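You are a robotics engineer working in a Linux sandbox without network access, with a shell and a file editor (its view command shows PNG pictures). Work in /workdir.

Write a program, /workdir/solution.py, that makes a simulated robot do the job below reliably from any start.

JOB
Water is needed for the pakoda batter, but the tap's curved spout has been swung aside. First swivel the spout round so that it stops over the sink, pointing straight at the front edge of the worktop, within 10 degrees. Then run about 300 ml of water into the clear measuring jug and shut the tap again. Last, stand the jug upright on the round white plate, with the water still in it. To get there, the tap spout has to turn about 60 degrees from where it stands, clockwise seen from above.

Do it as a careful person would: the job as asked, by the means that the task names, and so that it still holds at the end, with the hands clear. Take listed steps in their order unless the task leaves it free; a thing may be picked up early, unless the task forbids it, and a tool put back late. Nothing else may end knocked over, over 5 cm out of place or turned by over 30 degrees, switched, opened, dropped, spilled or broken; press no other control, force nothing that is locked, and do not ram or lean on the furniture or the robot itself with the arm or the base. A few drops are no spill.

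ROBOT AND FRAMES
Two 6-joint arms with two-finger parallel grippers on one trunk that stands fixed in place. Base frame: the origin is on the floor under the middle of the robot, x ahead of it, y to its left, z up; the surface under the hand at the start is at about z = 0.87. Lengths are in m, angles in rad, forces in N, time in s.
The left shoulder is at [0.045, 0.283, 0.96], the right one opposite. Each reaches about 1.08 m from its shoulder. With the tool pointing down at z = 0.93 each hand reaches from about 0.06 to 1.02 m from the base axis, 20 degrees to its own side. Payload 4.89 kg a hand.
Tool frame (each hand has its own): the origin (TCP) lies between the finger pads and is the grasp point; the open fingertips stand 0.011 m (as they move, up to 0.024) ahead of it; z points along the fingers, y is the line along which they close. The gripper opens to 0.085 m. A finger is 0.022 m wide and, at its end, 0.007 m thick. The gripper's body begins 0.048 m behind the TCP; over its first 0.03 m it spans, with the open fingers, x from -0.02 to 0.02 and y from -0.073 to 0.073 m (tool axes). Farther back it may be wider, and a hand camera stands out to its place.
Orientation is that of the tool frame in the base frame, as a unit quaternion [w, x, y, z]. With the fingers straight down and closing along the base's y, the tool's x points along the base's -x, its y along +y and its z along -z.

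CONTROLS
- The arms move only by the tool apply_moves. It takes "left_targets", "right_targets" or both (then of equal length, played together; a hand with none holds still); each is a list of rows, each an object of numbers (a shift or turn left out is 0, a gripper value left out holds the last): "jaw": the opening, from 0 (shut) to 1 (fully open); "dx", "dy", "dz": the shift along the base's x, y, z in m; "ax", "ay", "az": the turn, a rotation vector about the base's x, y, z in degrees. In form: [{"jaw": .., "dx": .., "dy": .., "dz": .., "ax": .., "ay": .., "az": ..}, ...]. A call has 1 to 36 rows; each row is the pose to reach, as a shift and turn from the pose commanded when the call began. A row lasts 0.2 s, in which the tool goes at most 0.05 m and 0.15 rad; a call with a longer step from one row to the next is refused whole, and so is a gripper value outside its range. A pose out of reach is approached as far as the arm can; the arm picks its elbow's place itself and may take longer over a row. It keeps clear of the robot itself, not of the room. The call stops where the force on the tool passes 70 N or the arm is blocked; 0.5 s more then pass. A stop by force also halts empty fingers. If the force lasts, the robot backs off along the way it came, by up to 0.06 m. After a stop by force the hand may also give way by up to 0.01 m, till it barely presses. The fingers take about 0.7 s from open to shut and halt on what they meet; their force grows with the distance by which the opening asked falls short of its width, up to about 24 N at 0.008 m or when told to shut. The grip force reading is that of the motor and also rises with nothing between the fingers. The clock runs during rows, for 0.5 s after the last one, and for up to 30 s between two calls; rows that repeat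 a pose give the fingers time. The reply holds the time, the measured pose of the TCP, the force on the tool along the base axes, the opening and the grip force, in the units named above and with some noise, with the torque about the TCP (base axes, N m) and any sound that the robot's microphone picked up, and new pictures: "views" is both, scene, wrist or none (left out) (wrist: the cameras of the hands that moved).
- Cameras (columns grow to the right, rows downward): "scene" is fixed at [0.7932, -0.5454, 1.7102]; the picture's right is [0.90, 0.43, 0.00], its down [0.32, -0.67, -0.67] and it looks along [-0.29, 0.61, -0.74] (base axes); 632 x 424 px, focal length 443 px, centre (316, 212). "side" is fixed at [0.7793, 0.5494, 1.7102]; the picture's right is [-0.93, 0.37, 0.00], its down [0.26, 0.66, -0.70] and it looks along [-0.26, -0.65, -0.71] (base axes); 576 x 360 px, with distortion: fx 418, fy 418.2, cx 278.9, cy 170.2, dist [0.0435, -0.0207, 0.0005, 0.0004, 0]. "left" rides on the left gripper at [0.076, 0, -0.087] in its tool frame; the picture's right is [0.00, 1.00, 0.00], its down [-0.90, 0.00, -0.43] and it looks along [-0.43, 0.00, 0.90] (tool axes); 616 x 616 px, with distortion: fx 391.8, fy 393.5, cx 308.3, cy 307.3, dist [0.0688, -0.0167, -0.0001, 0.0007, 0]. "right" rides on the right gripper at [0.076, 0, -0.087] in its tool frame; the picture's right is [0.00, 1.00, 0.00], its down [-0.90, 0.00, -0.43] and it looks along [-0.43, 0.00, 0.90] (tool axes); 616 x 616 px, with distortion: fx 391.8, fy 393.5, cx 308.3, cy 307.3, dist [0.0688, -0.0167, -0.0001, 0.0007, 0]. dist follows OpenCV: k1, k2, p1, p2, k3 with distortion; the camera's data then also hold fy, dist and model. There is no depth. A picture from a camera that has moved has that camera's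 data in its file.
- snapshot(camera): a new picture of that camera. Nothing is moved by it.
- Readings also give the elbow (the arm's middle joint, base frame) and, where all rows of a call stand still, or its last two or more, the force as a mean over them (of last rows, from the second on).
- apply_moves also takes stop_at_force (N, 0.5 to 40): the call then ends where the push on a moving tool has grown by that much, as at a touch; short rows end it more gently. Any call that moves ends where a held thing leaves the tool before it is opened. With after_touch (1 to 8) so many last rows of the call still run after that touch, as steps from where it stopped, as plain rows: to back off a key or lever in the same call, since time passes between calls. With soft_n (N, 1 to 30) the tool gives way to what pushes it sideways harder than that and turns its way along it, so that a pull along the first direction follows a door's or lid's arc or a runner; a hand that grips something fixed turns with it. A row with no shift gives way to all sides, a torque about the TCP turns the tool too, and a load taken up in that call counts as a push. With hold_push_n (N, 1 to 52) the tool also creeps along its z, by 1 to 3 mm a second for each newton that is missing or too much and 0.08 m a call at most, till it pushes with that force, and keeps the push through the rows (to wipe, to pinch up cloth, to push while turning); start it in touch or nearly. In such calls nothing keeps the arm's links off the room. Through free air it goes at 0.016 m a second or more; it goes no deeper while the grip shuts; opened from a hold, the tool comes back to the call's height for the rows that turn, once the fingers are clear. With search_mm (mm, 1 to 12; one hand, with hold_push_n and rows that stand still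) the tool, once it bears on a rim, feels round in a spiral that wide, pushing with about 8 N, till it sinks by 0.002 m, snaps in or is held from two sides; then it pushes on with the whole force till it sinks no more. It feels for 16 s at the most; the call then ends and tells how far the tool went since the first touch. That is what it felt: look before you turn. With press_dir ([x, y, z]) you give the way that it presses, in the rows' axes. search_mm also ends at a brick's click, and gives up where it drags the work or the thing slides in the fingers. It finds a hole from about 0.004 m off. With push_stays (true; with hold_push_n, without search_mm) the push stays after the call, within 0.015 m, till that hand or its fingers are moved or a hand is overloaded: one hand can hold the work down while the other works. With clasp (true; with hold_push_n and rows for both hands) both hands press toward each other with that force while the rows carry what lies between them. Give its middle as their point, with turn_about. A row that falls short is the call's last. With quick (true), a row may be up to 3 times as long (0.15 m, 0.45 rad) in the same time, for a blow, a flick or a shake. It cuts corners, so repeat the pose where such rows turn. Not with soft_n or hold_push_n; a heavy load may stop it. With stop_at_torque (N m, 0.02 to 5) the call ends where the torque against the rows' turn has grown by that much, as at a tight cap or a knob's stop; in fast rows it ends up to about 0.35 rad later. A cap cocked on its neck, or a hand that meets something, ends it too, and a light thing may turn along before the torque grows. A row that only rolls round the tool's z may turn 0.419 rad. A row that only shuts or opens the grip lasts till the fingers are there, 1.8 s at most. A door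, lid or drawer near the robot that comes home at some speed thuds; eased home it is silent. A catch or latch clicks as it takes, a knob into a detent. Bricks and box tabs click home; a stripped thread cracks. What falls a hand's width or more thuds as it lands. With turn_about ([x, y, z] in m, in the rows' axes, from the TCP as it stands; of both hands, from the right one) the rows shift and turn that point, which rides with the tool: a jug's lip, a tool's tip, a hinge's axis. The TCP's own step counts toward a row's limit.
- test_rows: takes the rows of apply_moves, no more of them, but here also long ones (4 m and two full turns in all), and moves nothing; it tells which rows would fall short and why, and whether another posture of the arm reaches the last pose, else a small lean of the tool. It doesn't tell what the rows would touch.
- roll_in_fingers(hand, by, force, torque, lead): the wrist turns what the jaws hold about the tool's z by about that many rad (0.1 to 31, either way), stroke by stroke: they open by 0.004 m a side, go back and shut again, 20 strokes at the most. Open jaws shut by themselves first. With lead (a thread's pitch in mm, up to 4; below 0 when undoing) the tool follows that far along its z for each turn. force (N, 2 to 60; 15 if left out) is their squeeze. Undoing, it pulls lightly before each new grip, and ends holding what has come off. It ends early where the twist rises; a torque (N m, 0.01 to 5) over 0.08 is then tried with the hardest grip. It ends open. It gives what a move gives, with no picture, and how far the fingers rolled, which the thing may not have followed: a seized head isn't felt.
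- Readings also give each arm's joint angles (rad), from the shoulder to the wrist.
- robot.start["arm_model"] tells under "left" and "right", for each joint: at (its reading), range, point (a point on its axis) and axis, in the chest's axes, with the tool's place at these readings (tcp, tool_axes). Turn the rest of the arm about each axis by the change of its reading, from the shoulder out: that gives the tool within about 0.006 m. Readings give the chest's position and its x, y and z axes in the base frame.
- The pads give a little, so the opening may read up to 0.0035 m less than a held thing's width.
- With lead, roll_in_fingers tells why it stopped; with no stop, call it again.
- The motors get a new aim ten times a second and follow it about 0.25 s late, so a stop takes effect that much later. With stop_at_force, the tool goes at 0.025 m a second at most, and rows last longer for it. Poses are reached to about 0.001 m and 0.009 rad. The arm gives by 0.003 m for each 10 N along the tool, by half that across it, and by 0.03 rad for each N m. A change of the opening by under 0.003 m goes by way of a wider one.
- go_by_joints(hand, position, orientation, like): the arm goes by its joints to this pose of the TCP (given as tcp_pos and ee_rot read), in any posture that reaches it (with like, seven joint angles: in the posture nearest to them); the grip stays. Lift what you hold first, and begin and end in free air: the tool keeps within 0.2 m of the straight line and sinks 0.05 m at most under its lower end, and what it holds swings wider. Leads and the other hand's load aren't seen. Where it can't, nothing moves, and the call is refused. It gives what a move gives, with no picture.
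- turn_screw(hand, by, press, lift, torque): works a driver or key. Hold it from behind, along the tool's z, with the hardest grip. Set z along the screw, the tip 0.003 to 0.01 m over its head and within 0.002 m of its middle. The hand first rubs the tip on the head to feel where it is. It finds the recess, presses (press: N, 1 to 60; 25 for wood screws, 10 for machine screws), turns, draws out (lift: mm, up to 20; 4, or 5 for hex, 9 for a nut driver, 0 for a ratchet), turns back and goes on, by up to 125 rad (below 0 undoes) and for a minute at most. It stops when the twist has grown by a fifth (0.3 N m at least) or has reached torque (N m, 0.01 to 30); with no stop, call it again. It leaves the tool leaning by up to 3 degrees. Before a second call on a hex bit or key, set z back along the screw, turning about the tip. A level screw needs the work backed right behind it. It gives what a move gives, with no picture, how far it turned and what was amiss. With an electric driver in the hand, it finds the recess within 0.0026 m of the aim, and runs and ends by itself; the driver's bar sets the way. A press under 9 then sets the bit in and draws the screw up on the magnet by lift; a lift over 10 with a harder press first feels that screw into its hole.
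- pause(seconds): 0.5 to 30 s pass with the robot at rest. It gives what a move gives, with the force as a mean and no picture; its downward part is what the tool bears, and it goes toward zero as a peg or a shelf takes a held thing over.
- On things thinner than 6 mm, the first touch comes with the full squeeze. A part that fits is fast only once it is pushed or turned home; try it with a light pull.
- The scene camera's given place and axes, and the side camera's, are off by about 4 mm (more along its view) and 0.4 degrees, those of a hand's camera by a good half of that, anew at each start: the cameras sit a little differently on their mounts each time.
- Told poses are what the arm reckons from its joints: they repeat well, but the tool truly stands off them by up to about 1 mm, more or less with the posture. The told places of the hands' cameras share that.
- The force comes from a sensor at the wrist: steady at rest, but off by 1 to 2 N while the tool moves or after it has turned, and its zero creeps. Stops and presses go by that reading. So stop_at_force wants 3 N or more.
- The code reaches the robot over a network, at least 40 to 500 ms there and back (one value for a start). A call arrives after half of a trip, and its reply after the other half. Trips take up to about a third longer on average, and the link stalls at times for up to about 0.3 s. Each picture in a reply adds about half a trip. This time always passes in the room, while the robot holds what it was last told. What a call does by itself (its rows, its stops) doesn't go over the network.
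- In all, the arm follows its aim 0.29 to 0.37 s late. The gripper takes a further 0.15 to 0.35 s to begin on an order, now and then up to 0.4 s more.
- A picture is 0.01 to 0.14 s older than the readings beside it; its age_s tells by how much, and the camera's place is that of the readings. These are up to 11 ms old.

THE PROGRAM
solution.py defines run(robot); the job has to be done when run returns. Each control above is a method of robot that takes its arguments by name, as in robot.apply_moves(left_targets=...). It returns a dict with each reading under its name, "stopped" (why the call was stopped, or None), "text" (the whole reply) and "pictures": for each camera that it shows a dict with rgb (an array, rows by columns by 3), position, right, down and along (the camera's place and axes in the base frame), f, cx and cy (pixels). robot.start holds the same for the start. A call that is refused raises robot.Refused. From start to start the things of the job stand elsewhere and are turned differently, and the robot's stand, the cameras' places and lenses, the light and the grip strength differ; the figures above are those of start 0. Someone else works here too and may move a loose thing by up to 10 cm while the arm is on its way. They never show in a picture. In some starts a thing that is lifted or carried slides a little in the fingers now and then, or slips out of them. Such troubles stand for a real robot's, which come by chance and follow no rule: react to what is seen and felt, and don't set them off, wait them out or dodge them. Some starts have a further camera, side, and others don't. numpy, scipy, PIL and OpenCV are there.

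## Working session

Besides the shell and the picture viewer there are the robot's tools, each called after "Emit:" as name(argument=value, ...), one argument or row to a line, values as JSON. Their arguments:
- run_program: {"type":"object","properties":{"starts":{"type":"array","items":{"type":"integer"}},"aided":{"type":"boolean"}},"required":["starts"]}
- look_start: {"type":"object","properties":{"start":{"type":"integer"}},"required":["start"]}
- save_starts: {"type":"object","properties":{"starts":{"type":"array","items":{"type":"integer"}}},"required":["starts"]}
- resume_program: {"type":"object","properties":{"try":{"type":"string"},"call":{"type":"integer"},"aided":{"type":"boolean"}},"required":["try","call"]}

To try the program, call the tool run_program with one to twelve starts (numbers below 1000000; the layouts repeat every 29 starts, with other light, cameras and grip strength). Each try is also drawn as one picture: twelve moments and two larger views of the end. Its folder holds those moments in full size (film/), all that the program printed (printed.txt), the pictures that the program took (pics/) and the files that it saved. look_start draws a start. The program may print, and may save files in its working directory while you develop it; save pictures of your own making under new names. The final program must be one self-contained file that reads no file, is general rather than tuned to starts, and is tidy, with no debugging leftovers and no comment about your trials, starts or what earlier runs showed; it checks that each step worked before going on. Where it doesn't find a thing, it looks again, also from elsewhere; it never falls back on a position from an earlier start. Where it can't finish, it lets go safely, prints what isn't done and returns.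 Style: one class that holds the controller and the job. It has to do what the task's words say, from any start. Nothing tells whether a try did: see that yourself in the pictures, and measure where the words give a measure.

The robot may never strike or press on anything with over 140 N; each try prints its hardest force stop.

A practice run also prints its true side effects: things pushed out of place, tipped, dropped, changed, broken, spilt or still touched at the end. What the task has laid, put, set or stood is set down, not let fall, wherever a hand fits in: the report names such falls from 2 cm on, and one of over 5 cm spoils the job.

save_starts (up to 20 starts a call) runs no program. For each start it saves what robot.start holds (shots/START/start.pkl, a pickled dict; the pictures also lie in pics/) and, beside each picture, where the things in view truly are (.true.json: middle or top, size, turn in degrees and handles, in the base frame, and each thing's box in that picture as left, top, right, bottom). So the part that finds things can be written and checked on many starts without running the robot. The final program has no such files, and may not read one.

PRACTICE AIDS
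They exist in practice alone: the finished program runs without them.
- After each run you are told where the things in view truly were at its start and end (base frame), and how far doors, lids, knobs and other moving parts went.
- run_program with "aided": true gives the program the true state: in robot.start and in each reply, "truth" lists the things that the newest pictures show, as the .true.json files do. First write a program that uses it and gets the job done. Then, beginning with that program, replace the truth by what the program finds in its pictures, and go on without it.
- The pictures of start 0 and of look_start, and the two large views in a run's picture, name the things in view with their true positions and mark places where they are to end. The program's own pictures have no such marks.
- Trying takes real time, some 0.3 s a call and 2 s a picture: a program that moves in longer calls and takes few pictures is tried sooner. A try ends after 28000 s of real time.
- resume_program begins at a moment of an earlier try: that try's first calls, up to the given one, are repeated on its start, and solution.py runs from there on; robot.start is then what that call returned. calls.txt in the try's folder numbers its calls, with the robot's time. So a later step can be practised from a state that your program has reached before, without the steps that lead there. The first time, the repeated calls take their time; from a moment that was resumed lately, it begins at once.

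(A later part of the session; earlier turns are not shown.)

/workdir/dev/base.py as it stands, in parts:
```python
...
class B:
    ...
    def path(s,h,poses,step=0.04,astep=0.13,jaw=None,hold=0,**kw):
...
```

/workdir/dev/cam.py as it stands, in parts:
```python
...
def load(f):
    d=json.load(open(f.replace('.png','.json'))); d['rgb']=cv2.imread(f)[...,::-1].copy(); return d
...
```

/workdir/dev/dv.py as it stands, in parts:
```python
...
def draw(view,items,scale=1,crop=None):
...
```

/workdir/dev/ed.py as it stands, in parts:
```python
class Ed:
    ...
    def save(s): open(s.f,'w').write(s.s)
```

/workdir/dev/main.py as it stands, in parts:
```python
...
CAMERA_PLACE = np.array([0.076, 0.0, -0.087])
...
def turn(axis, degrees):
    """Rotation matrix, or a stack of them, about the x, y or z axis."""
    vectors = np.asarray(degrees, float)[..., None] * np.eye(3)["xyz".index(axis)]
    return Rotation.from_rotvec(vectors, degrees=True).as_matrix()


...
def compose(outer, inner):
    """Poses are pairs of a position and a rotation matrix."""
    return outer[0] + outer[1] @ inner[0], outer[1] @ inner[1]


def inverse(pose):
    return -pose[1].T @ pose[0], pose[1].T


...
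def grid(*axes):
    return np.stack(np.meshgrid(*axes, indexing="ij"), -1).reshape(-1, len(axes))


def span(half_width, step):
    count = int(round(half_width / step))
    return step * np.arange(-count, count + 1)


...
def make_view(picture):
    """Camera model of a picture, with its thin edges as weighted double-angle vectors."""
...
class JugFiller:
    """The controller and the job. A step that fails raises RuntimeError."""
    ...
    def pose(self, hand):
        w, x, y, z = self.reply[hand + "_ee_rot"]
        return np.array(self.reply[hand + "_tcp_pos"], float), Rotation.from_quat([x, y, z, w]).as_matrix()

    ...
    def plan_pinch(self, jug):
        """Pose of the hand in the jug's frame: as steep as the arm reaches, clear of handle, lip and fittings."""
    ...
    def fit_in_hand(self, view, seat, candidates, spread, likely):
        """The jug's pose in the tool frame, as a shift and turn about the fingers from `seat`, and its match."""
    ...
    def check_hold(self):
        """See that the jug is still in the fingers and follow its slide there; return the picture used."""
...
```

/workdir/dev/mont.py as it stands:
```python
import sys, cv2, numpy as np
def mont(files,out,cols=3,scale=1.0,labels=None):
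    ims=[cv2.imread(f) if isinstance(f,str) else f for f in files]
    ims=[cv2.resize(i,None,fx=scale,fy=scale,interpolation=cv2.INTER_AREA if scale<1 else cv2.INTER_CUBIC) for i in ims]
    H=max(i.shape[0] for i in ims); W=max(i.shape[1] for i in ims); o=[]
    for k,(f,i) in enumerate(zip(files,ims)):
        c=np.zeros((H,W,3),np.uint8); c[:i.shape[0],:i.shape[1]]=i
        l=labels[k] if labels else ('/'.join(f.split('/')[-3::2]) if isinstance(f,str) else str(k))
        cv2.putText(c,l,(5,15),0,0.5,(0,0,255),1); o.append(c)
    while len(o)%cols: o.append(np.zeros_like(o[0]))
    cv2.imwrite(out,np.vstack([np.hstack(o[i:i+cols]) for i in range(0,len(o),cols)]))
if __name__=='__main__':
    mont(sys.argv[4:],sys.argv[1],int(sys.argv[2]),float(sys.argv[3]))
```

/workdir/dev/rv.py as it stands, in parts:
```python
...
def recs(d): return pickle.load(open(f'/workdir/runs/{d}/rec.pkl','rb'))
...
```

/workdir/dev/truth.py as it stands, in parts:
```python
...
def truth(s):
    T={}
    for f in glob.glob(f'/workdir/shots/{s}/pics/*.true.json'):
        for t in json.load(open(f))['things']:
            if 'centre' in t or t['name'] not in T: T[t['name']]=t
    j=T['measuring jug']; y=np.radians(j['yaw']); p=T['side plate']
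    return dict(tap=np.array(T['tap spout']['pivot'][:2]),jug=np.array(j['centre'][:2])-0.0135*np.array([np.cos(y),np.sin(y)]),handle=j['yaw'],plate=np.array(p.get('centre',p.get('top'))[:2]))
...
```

View /workdir/runs/021_start214/film.png

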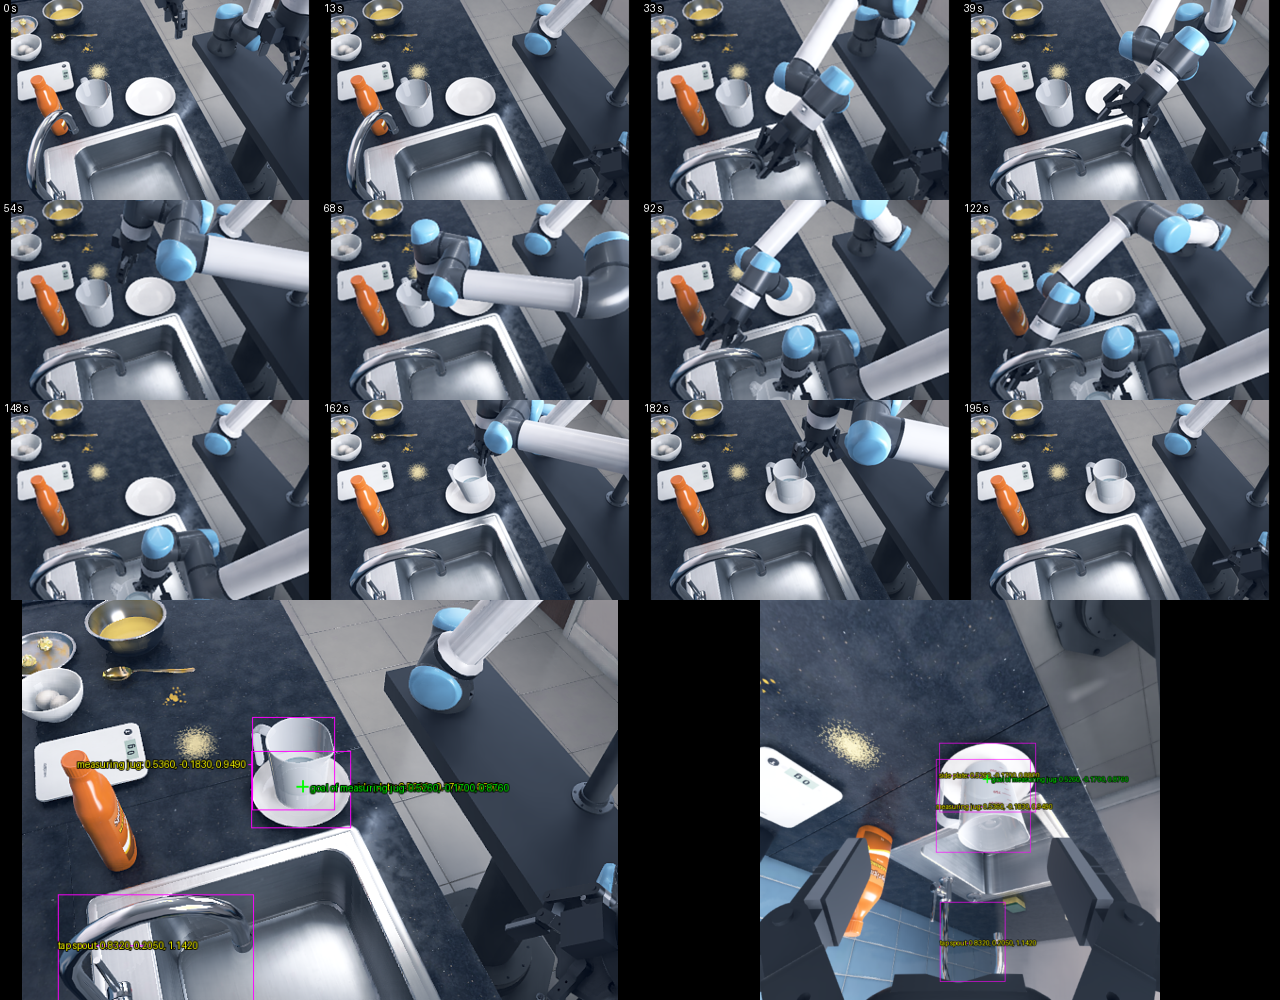

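```bash
cd /workdir/runs/021_start214/pics; python3 - <<'E'
from PIL import Image, ImageDraw
fs=['084_left','089_left','094_left','100_left','090_right','095_right','101_right','112_right']
W=Image.new('RGB',(4*400,800))
for i,f in enumerate(fs):
    im=Image.open(f+'.png').convert('RGB')
    if 'right' in f: im=im.crop((130,60,490,420)).rotate(180)
    im=im.resize((400,400)); ImageDraw.Draw(im).text((5,5),f,fill=(255,0,0)); W.paste(im,(i%4*400,i//4*400))
W.save('/workdir/v.png')
E
sed -n '82,108p' ../calls.txt | tr '\n' ';'
```

```text
82 166.2 s snapshot;83 166.9 s snapshot;84 167.6 s snapshot;85 168.2 s snapshot;86 170.6 s apply_moves;87 172.1 s apply_moves;88 174.4 s apply_moves;89 176.6 s apply_moves;90 178.8 s apply_moves;91 180.2 s apply_moves;92 180.7 s snapshot;93 181.4 s snapshot;94 182.1 s snapshot;95 182.8 s snapshot;96 183.8 s snapshot;97 184.5 s snapshot;98 185.2 s snapshot;99 189.2 s apply_moves;100 190.6 s apply_moves;101 191.1 s snapshot;102 191.8 s snapshot;103 192.4 s snapshot;104 193.1 s snapshot;105 195.2 s apply_moves;
```

View /workdir/v.png

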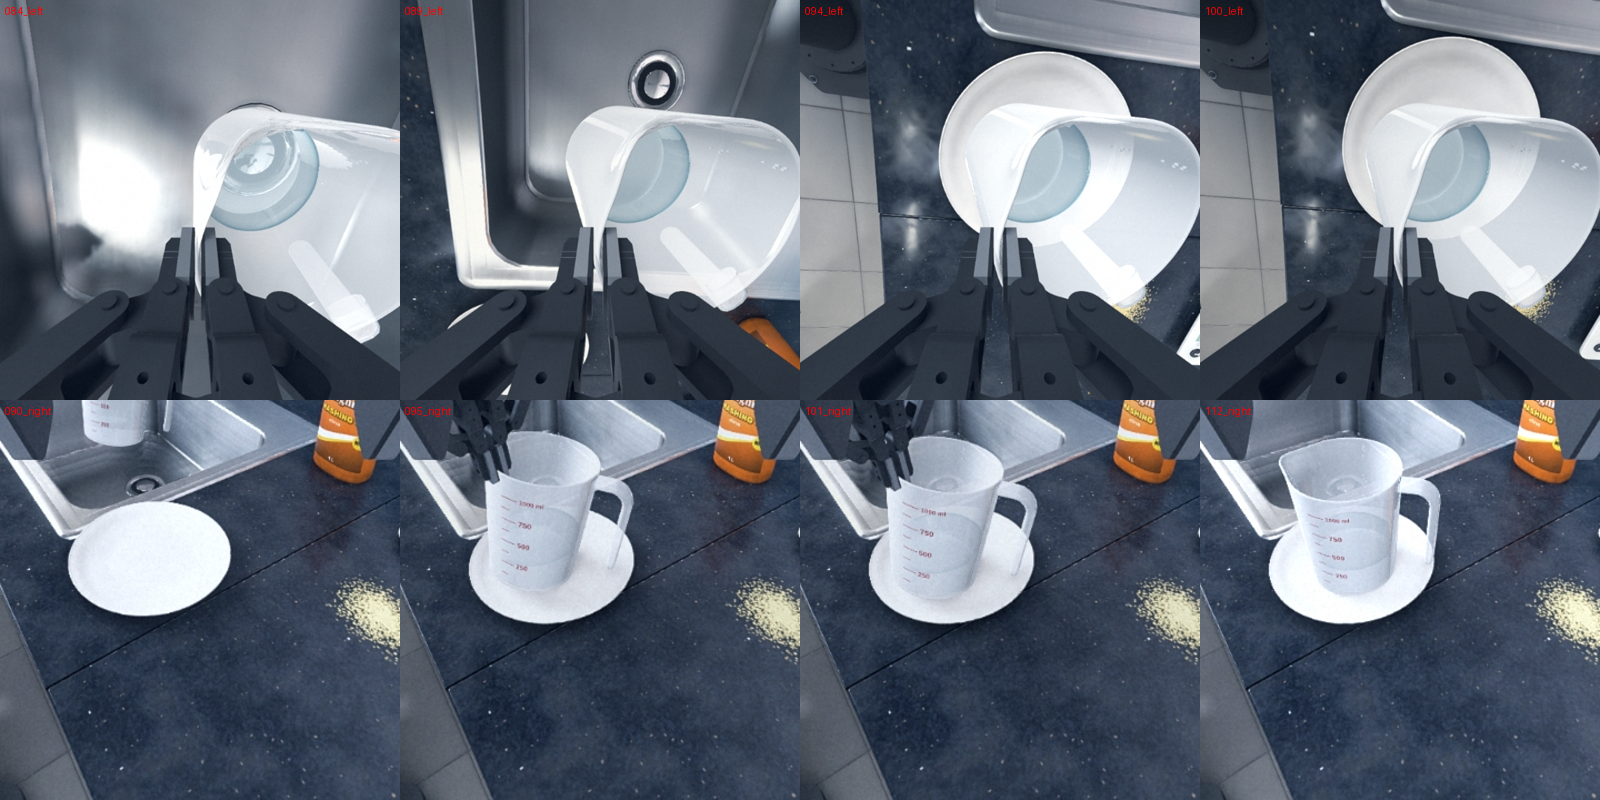

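```bash
cd /workdir/dev; cat > rp.py <<'E'
import sys,glob,json,os; sys.path.insert(0,'/workdir/dev')
from dv import *
from PIL import Image
def pic(f):
    p=json.load(open(f[:-3]+'json')); p['rgb']=np.array(Image.open(f).convert('RGB')); return p
def tool(p):
    r,d,a=(np.array(p[k]) for k in ('right','down','along')); c,s=np.cos(np.radians(25.5)),np.sin(np.radians(25.5))
    R=np.column_stack([-c*d-s*a,r,-s*d+c*a]); U,_,V=np.linalg.svd(R); R=U@V
    return np.array(p['position'])-R@CAMERA_PLACE,R
class Fake:
    start={'pictures':{}, 'left_ee_rot':[0,0,1,0],'right_ee_rot':[0,0,1,0],'left_tcp_pos':[0,0,0],'right_tcp_pos':[0,0,0]}
def setpose(j,P,w=0.0035):
    x,y,z,q=Rotation.from_matrix(P[1]).as_quat(); j.reply=dict(j.reply,left_tcp_pos=list(P[0]),left_ee_rot=[q,x,y,z],left_gripper_width=w)
def delta(a,b):
    d=compose(a,inverse(b)); return (d[0]*1000).round(0),Rotation.from_matrix(d[1]).as_rotvec(degrees=True).round(1)
E
cat > t27.py <<'E'
from rp import *
d='/workdir/runs/021_start214/pics/'
T=truth(11); j=JugFiller(Fake); j.tap=(np.array([*T['tap'],0.87]),np.eye(3))
p=pic(d+'044_left.png'); P=tool(p); setpose(j,P)
jug=(np.array([*T['jug'],0.87]),turn('z',T['handle'])); seat=compose(inverse(P),jug); print('plan vs true',delta(inverse(j.plan_pinch(jug)),seat))
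o=span(0.006,0.003); seen,sc=j.fit_in_hand(make_view(p),seat,grid(o,o,o,[0],[0],span(8,4)),[0.002,0.0015,0.002,1,1,1.5],[0.004,0.003,0.004,1.5,1.5,5]); print(delta(seen,seat),sc)
j.hold=SimpleNamespace(planned=seat,first_seen=seen,seen=seen)
f0=JugFiller.fit_in_hand
def f(s,*a):
    r=f0(s,*a); print('     ',*delta(r[0],a[1]),round(r[1],2)); return r
ims=[]
for n in (46,49,51,54,56,61,69,74,79,84,89,94,100):
    p=pic(d+'%03d_left.png'%n); setpose(j,tool(p)); v=make_view(p); j.look=lambda *c:[v]
    if n>=84: JugFiller.fit_in_hand=f
    j.check_hold(); JugFiller.fit_in_hand=f0; print(n,*delta(j.hold.seen,seen))
    if n>=89:
        r,sc=j.fit_in_hand(v,seen,grid(span(0.009,0.003),span(0.003,0.003),np.arange(0,0.03,0.003),span(16,2),span(12,3),span(6,6)),[0.002,0.001,0.002,1.5,1.5,2],[np.inf]*6)
        print('   free fit',*delta(r,seen),round(sc,2))
        if n<100: ims+=[draw(v,[(held_jug_outline,*compose(j.pose('left'),j.hold.seen))]),draw(v,[(held_jug_outline,*compose(j.pose('left'),r))])]
mont(ims,'/workdir/v.png',2,1,['tracked','free']*2)
E
timeout 550 python3 t27.py
```

```text
plan vs true (array([ 1., -2.,  0.]), array([-0.1,  0.2, -0.1]))
(array([-2., -5., -3.]), array([ 0.3,  0.1, -2.6])) 0.6794042427107926
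46 [ 1. -0. 29.] [0.5 0.3 0.5]
49 [ 1. -0. 29.] [0.4 0.3 0.1]
51 [ 1. -0. 31.] [0.4 0.7 0.4]
54 [ 1. -0. 31.] [0.4 0.7 0.3]
56 [ 1. -0. 32.] [0.4 0.7 0.4]
61 [ 1. -0. 32.] [0.4 0.7 0.5]
69 [ 1. -1. 32.] [0.7 0.8 0.7]
74 [ 1. -1. 32.] [0.9 0.8 0.8]
79 [ 1. -1. 33.] [0.9 0.8 0.7]
      [ 0. -0. -0.] [ 0.1 -0.   0. ] 0.59
      [2. 0. 1.] [ 0.1 -0.2  2.4] 0.56
84 [ 1. -1. 32.] [1.  0.8 0.7]
      [ 1.  0. -0.] [-0.1 -1.  -0.7] 0.34
      [4. 1. 5.] [ 2.5 -1.4  3. ] 0.39
89 [ 1. -1. 32.] [ 0.9 -0.3  0.1]
   free fit [ 0.  9. 45.] [-10.2  -3.7   0.3] 0.56
      [ 0. -0. -1.] [-0.4  0.5  0. ] 0.32
      [2. 1. 7.] [-0.6 -3.6  3.5] 0.33
94 [ 2. -1. 32.] [0.5 0.3 0.1]
   free fit [ 1.  9. 45.] [-10.3  -3.7   1.2] 0.54
      [-0. -0. -0.] [ 0.2 -0.   0. ] 0.33
      [3. 1. 9.] [ 0.1 -4.5  5.2] 0.35
100 [ 2. -1. 32.] [0.7 0.2 0.1]
   free fit [ 2.  7. 36.] [-10.7  -3.1   1.7] 0.56
```

View /workdir/v.png

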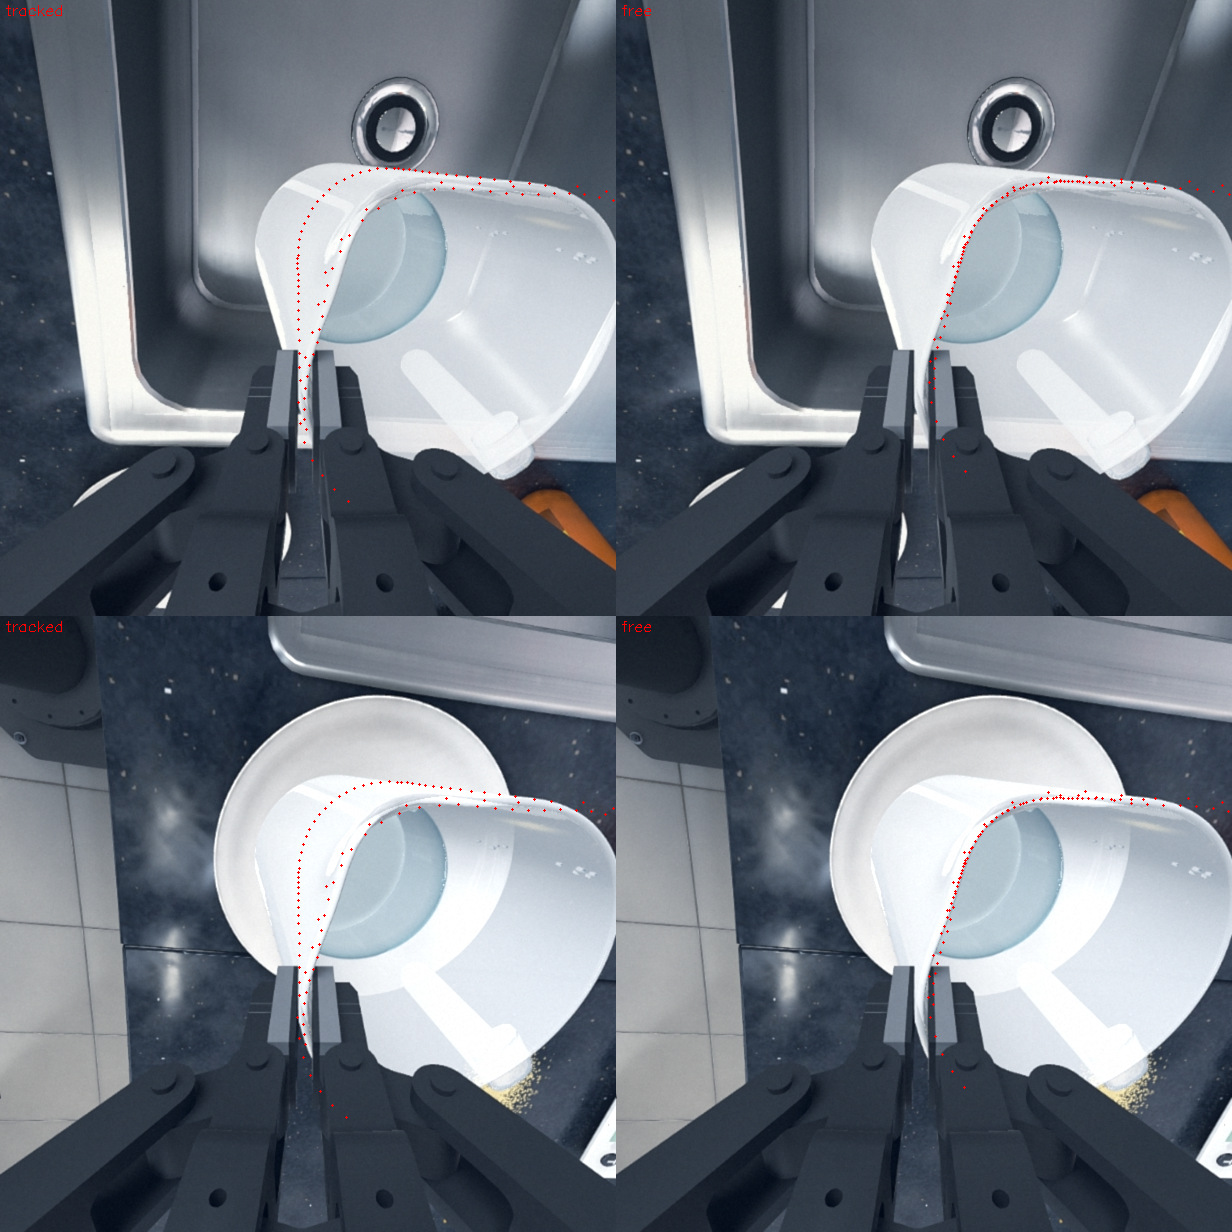

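```bash
cd /workdir/dev; cat > t28.py <<'E'
from rp import *
d='/workdir/runs/021_start214/pics/'
T=truth(11); j=JugFiller(Fake); j.tap=(np.array([*T['tap'],0.87]),np.eye(3))
p=pic(d+'044_left.png'); P=tool(p); setpose(j,P)
jug=(np.array([*T['jug'],0.87]),turn('z',T['handle'])); seat=compose(inverse(P),jug)
o=span(0.006,0.003); seen,sc=j.fit_in_hand(make_view(p),seat,grid(o,o,o,[0],[0],span(8,4)),[0.002,0.0015,0.002,1,1,1.5],[0.004,0.003,0.004,1.5,1.5,5])
j.hold=SimpleNamespace(planned=seat,first_seen=seen,seen=seen)
ims=[draw(make_view(p),[(held_jug_outline,*compose(P,seen))])]; L=['44']
for n in (46,49,51,54,56,61,69,74,79,84,89,94,100):
    p=pic(d+'%03d_left.png'%n); setpose(j,tool(p)); v=make_view(p); j.look=lambda *c:[v]
    if n<=84: j.check_hold()
    print(n,tool(p)[0].round(3))
    if n in (46,49,51,56,84): ims.append(draw(v,[(held_jug_outline,*compose(j.pose('left'),j.hold.seen))])); L.append(str(n))
    if n==84: import pickle; pickle.dump(j.hold,open('h84.pkl','wb'))
mont(ims,'/workdir/v.png',3,0.8,L)
E
timeout 550 python3 t28.py
```

```text
46 [ 0.685 -0.12   1.024]
49 [ 0.673 -0.118  1.048]
51 [0.591 0.13  1.048]
54 [0.593 0.128 0.871]
56 [0.641 0.191 0.871]
61 [0.641 0.191 0.871]
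69 [0.64  0.191 0.871]
74 [0.64  0.191 0.87 ]
79 [0.641 0.191 0.87 ]
84 [0.641 0.191 0.87 ]
89 [0.592 0.129 1.054]
94 [ 0.472 -0.173  1.053]
100 [ 0.469 -0.183  1.053]
```

View /workdir/v.png

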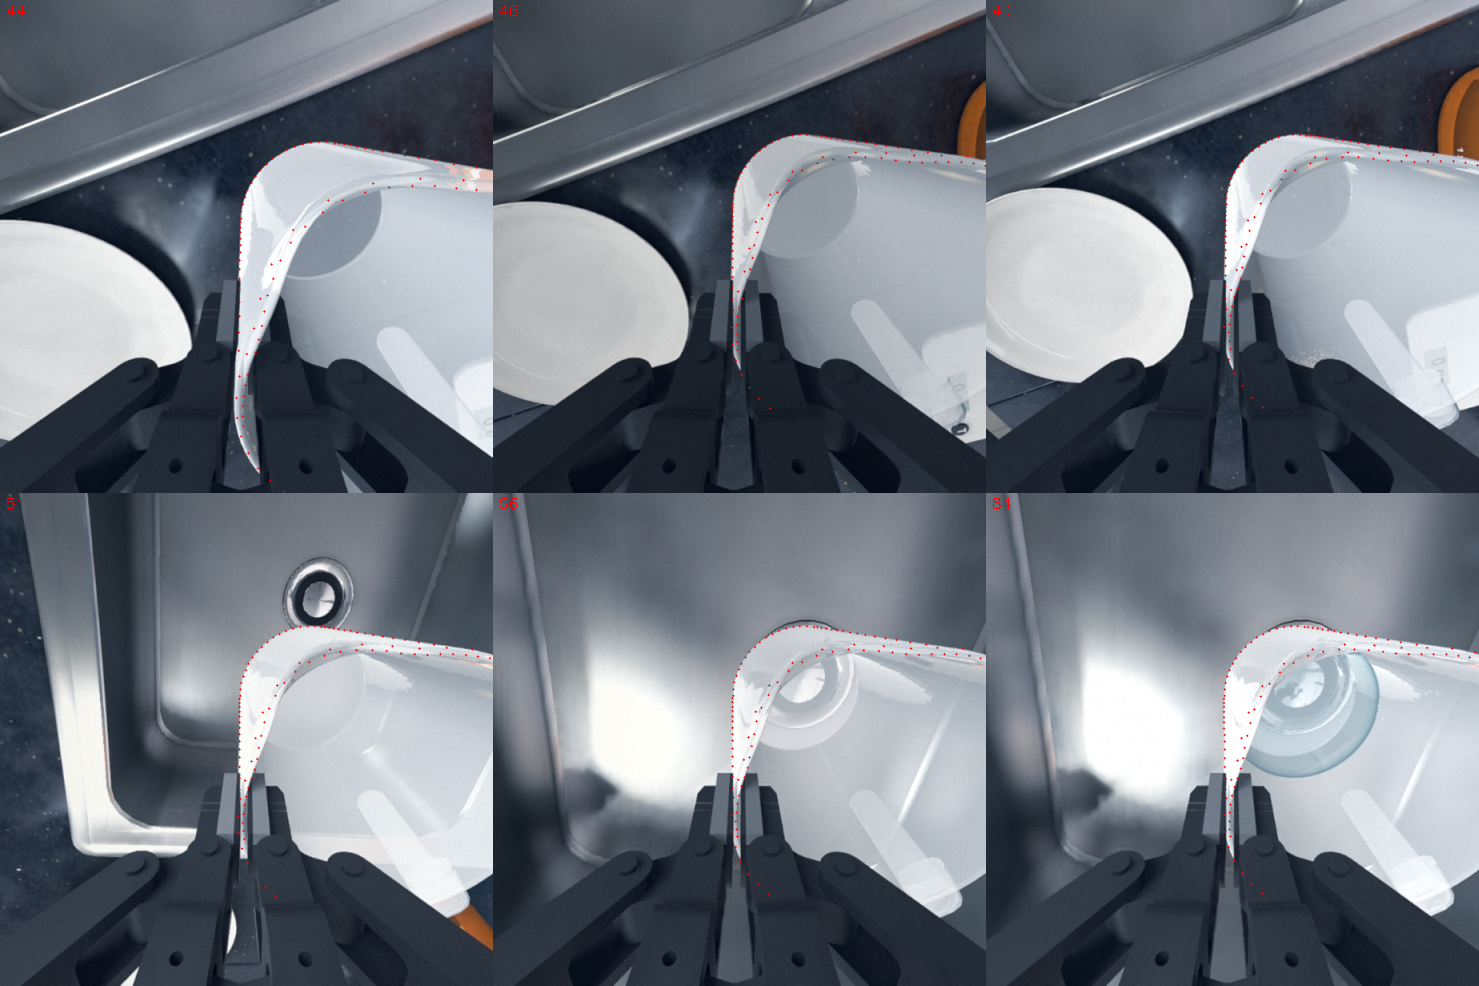

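```bash
cd /workdir/dev; nproc; cat > t29.py <<'E'
from rp import *
import pickle
d='/workdir/runs/021_start214/pics/'
j=JugFiller(Fake); h=pickle.load(open('h84.pkl','rb')); ims=[]
print('side',np.sign(h.planned[0][1]))
for n in (89,94,100):
    p=pic(d+'%03d_left.png'%n); setpose(j,tool(p)); v=make_view(p)
    for name,seat in (('from slid',h.seen),('from first',h.first_seen)):
        sg=np.sign(h.planned[0][1]); t=time.time()
        z0=0.003*round((0.02-delta(seat,h.first_seen)[0][2]/1000)/0.003)
        c=grid(span(0.008,0.004),[0],np.arange(z0,z0+0.025,0.003),sg*np.arange(4,15,2.),span(6,3),[0])
        r,sc=j.fit_in_hand(v,seat,c,[0.002,0.001,0.002,1,1.5,1.5],[0.005,0.002,0.04,12,4,3])
        print(n,name,len(c),*delta(r,h.first_seen),round(sc,2),round(time.time()-t,1))
        if n<100: ims.append(draw(v,[(held_jug_outline,*compose(j.pose('left'),r))]))
mont(ims,'/workdir/v.png',4,0.62,['slid','first']*2)
E
timeout 550 python3 t29.py; cat rv.py
```

```text
2
side 1.0
89 from slid 1350 [ 5. -5. 39.] [12.1  0.2  4.9] 0.69 0.3
89 from first 1350 [ 1. -5. 39.] [12.6  1.1  0.7] 0.59 0.3
94 from slid 1350 [ 5. -5. 41.] [12.1  1.1  4.7] 0.55 0.3
94 from first 1350 [ 6. -5. 41.] [12.3  0.9  5.3] 0.56 0.3
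100 from slid 1350 [ 3. -5. 40.] [12.   1.4  2.6] 0.58 0.3
100 from first 1350 [-1. -5. 39.] [11.9  2.2 -1.3] 0.54 0.3
import sys,pickle; sys.path.insert(0,'/workdir/dev')
from mont import mont
def recs(d): return pickle.load(open(f'/workdir/runs/{d}/rec.pkl','rb'))
if __name__=='__main__':
    R=recs(sys.argv[1]); tags=sys.argv[4:]
    R=[r for r in R if not tags or r['tag'] in tags or r['tag']+':'+r['cam'] in tags]
    mont([r['pic']['rgb'][...,::-1].copy() for r in R],'/workdir/v.png',int(sys.argv[2]),float(sys.argv[3]),[r['tag']+':'+r['cam'] for r in R])
```

View /workdir/v.png

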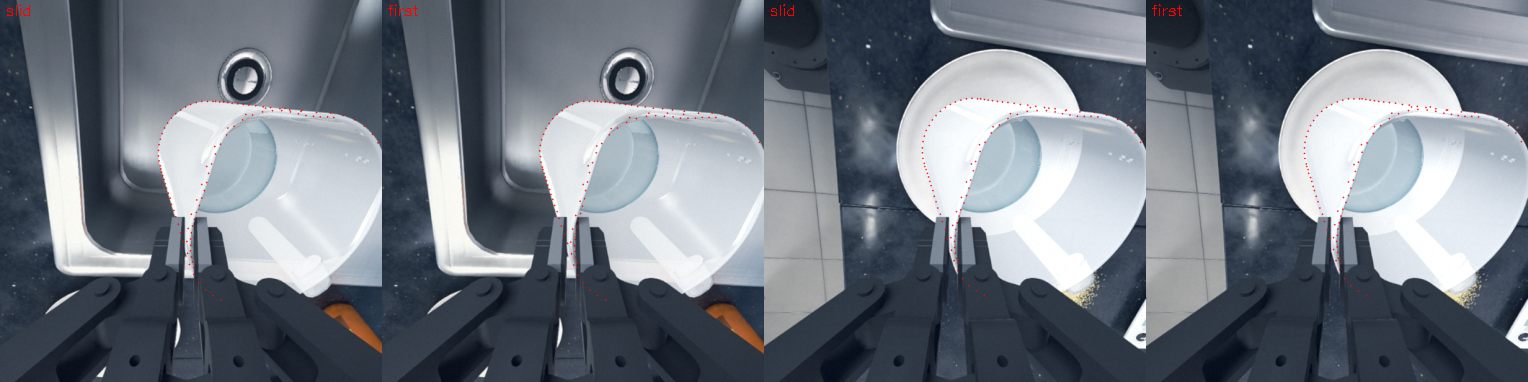

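```bash
cd /workdir/dev; cat > t30.py <<'E'
import os; os.environ['OMP_NUM_THREADS']='1'; os.environ['OPENBLAS_NUM_THREADS']='1'
from rp import *
import multiprocessing as mp
cv2.setNumThreads(1)
def one(run):
    out=[]
    try: R=recs(run)
    except Exception: return out
    j=JugFiller(Fake)
    for i,r in enumerate(R):
        if r['tag']!='check_hold' or not r.get('hold') or r['last']['left_gripper_width']<0.0015: continue
        h=r['hold']; j.reply=r['last']; v=make_view(r['pic']); creep=np.array([0.0007]*3+[0.7]*3)
        _,a=j.fit_in_hand(v,h['seen'],np.zeros(6),creep,creep); sg=np.sign(h['planned'][0][1])
        c=grid(span(0.008,0.004),[0],np.arange(0.018,0.045,0.003),sg*np.arange(4,17,2.),span(6,3),[0])
        p,b=j.fit_in_hand(v,h['first'],c,[0.002,0.001,0.002,1,1.5,1.5],[0.005,0.002,0.04,12,4,3])
        out.append((round(b-a,2),round(a,2),round(b,2),run,i,*delta(p,h['first'])))
    return out
runs=[os.path.basename(d) for d in sorted(glob.glob('/workdir/runs/01[1-79]*'))]
t=time.time(); O=[]
with mp.Pool(2) as P:
    for o in P.imap_unordered(one,runs):
        O+=o
        if time.time()-t>500: break
O.sort(key=lambda o:-o[0]); print(len(O),time.time()-t); print(*O[:14],sep='\n'); print('highest',*sorted(O,key=lambda o:-o[2])[:6],sep='\n')
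E
timeout 570 python3 t30.py
```

```text
592 138.7872622013092
(np.float64(0.38), np.float64(0.33), np.float64(0.71), '015_start8', 42, array([ 2., -0., 31.]), array([ 0.9, -0.1,  1.2]))
(np.float64(0.18), np.float64(0.57), np.float64(0.75), '013_start67', 20, array([0., 0., 6.]), array([ 0.1, -2.6,  0.4]))
(np.float64(0.1), np.float64(0.67), np.float64(0.77), '012_start63', 29, array([-1.,  0.,  7.]), array([ 0.6,  1.1, -0.6]))
(np.float64(0.1), np.float64(0.39), np.float64(0.49), '017_start27', 47, array([-1., -0., 15.]), array([ 0.4,  0.4, -0.2]))
(np.float64(0.09), np.float64(0.59), np.float64(0.69), '011_start48', 29, array([-1., -1.,  8.]), array([-0.7,  0.7,  0.5]))
(np.float64(0.09), np.float64(0.56), np.float64(0.64), '013_start60', 39, array([1., 0., 1.]), array([ 0.6, -0.1,  1.4]))
(np.float64(0.08), np.float64(0.63), np.float64(0.72), '013_start66', 31, array([ 0., -0.,  5.]), array([ 0.4,  0.1, -0.3]))
(np.float64(0.08), np.float64(0.59), np.float64(0.67), '015_start7', 43, array([-5., -0., 19.]), array([-0.5,  0.6,  1.5]))
(np.float64(0.07), np.float64(0.44), np.float64(0.51), '013_start52', 30, array([-8., -1., 11.]), array([-1. , -2.6, -4.8]))
(np.float64(0.06), np.float64(0.66), np.float64(0.72), '013_start52', 45, array([-3.,  0.,  8.]), array([ 0.4,  0.3, -3.1]))
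(np.float64(0.06), np.float64(0.46), np.float64(0.52), '017_start27', 34, array([-3.,  2., 14.]), array([-0.1,  2.4, -0.3]))
(np.float64(0.04), np.float64(0.38), np.float64(0.42), '015_start24', 20, array([-12.,   1.,  10.]), array([-4.2,  0.9, -3.6]))
(np.float64(0.04), np.float64(0.63), np.float64(0.66), '015_start7', 20, array([-0.,  0.,  7.]), array([-0.6,  2.1, -0.5]))
(np.float64(0.03), np.float64(0.66), np.float64(0.69), '015_start7', 21, array([-0., -0.,  7.]), array([-0.5,  2.2, -0.6]))
highest
(np.float64(0.1), np.float64(0.67), np.float64(0.77), '012_start63', 29, array([-1.,  0.,  7.]), array([ 0.6,  1.1, -0.6]))
(np.float64(-0.0), np.float64(0.78), np.float64(0.77), '012_start63', 31, array([-1.,  0.,  7.]), array([0.5, 0.9, 0.1]))
(np.float64(-0.0), np.float64(0.76), np.float64(0.76), '013_start67', 21, array([-0., -0.,  6.]), array([ 0.1, -2.5, -0.7]))
(np.float64(0.18), np.float64(0.57), np.float64(0.75), '013_start67', 20, array([0., 0., 6.]), array([ 0.1, -2.6,  0.4]))
(np.float64(0.02), np.float64(0.73), np.float64(0.75), '013_start68', 28, array([-1., -0.,  4.]), array([ 0.4, -0.2, -0.6]))
(np.float64(-0.0), np.float64(0.76), np.float64(0.75), '012_start63', 33, array([-1.,  0.,  6.]), array([ 0.7,  0.8, -0.3]))
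```

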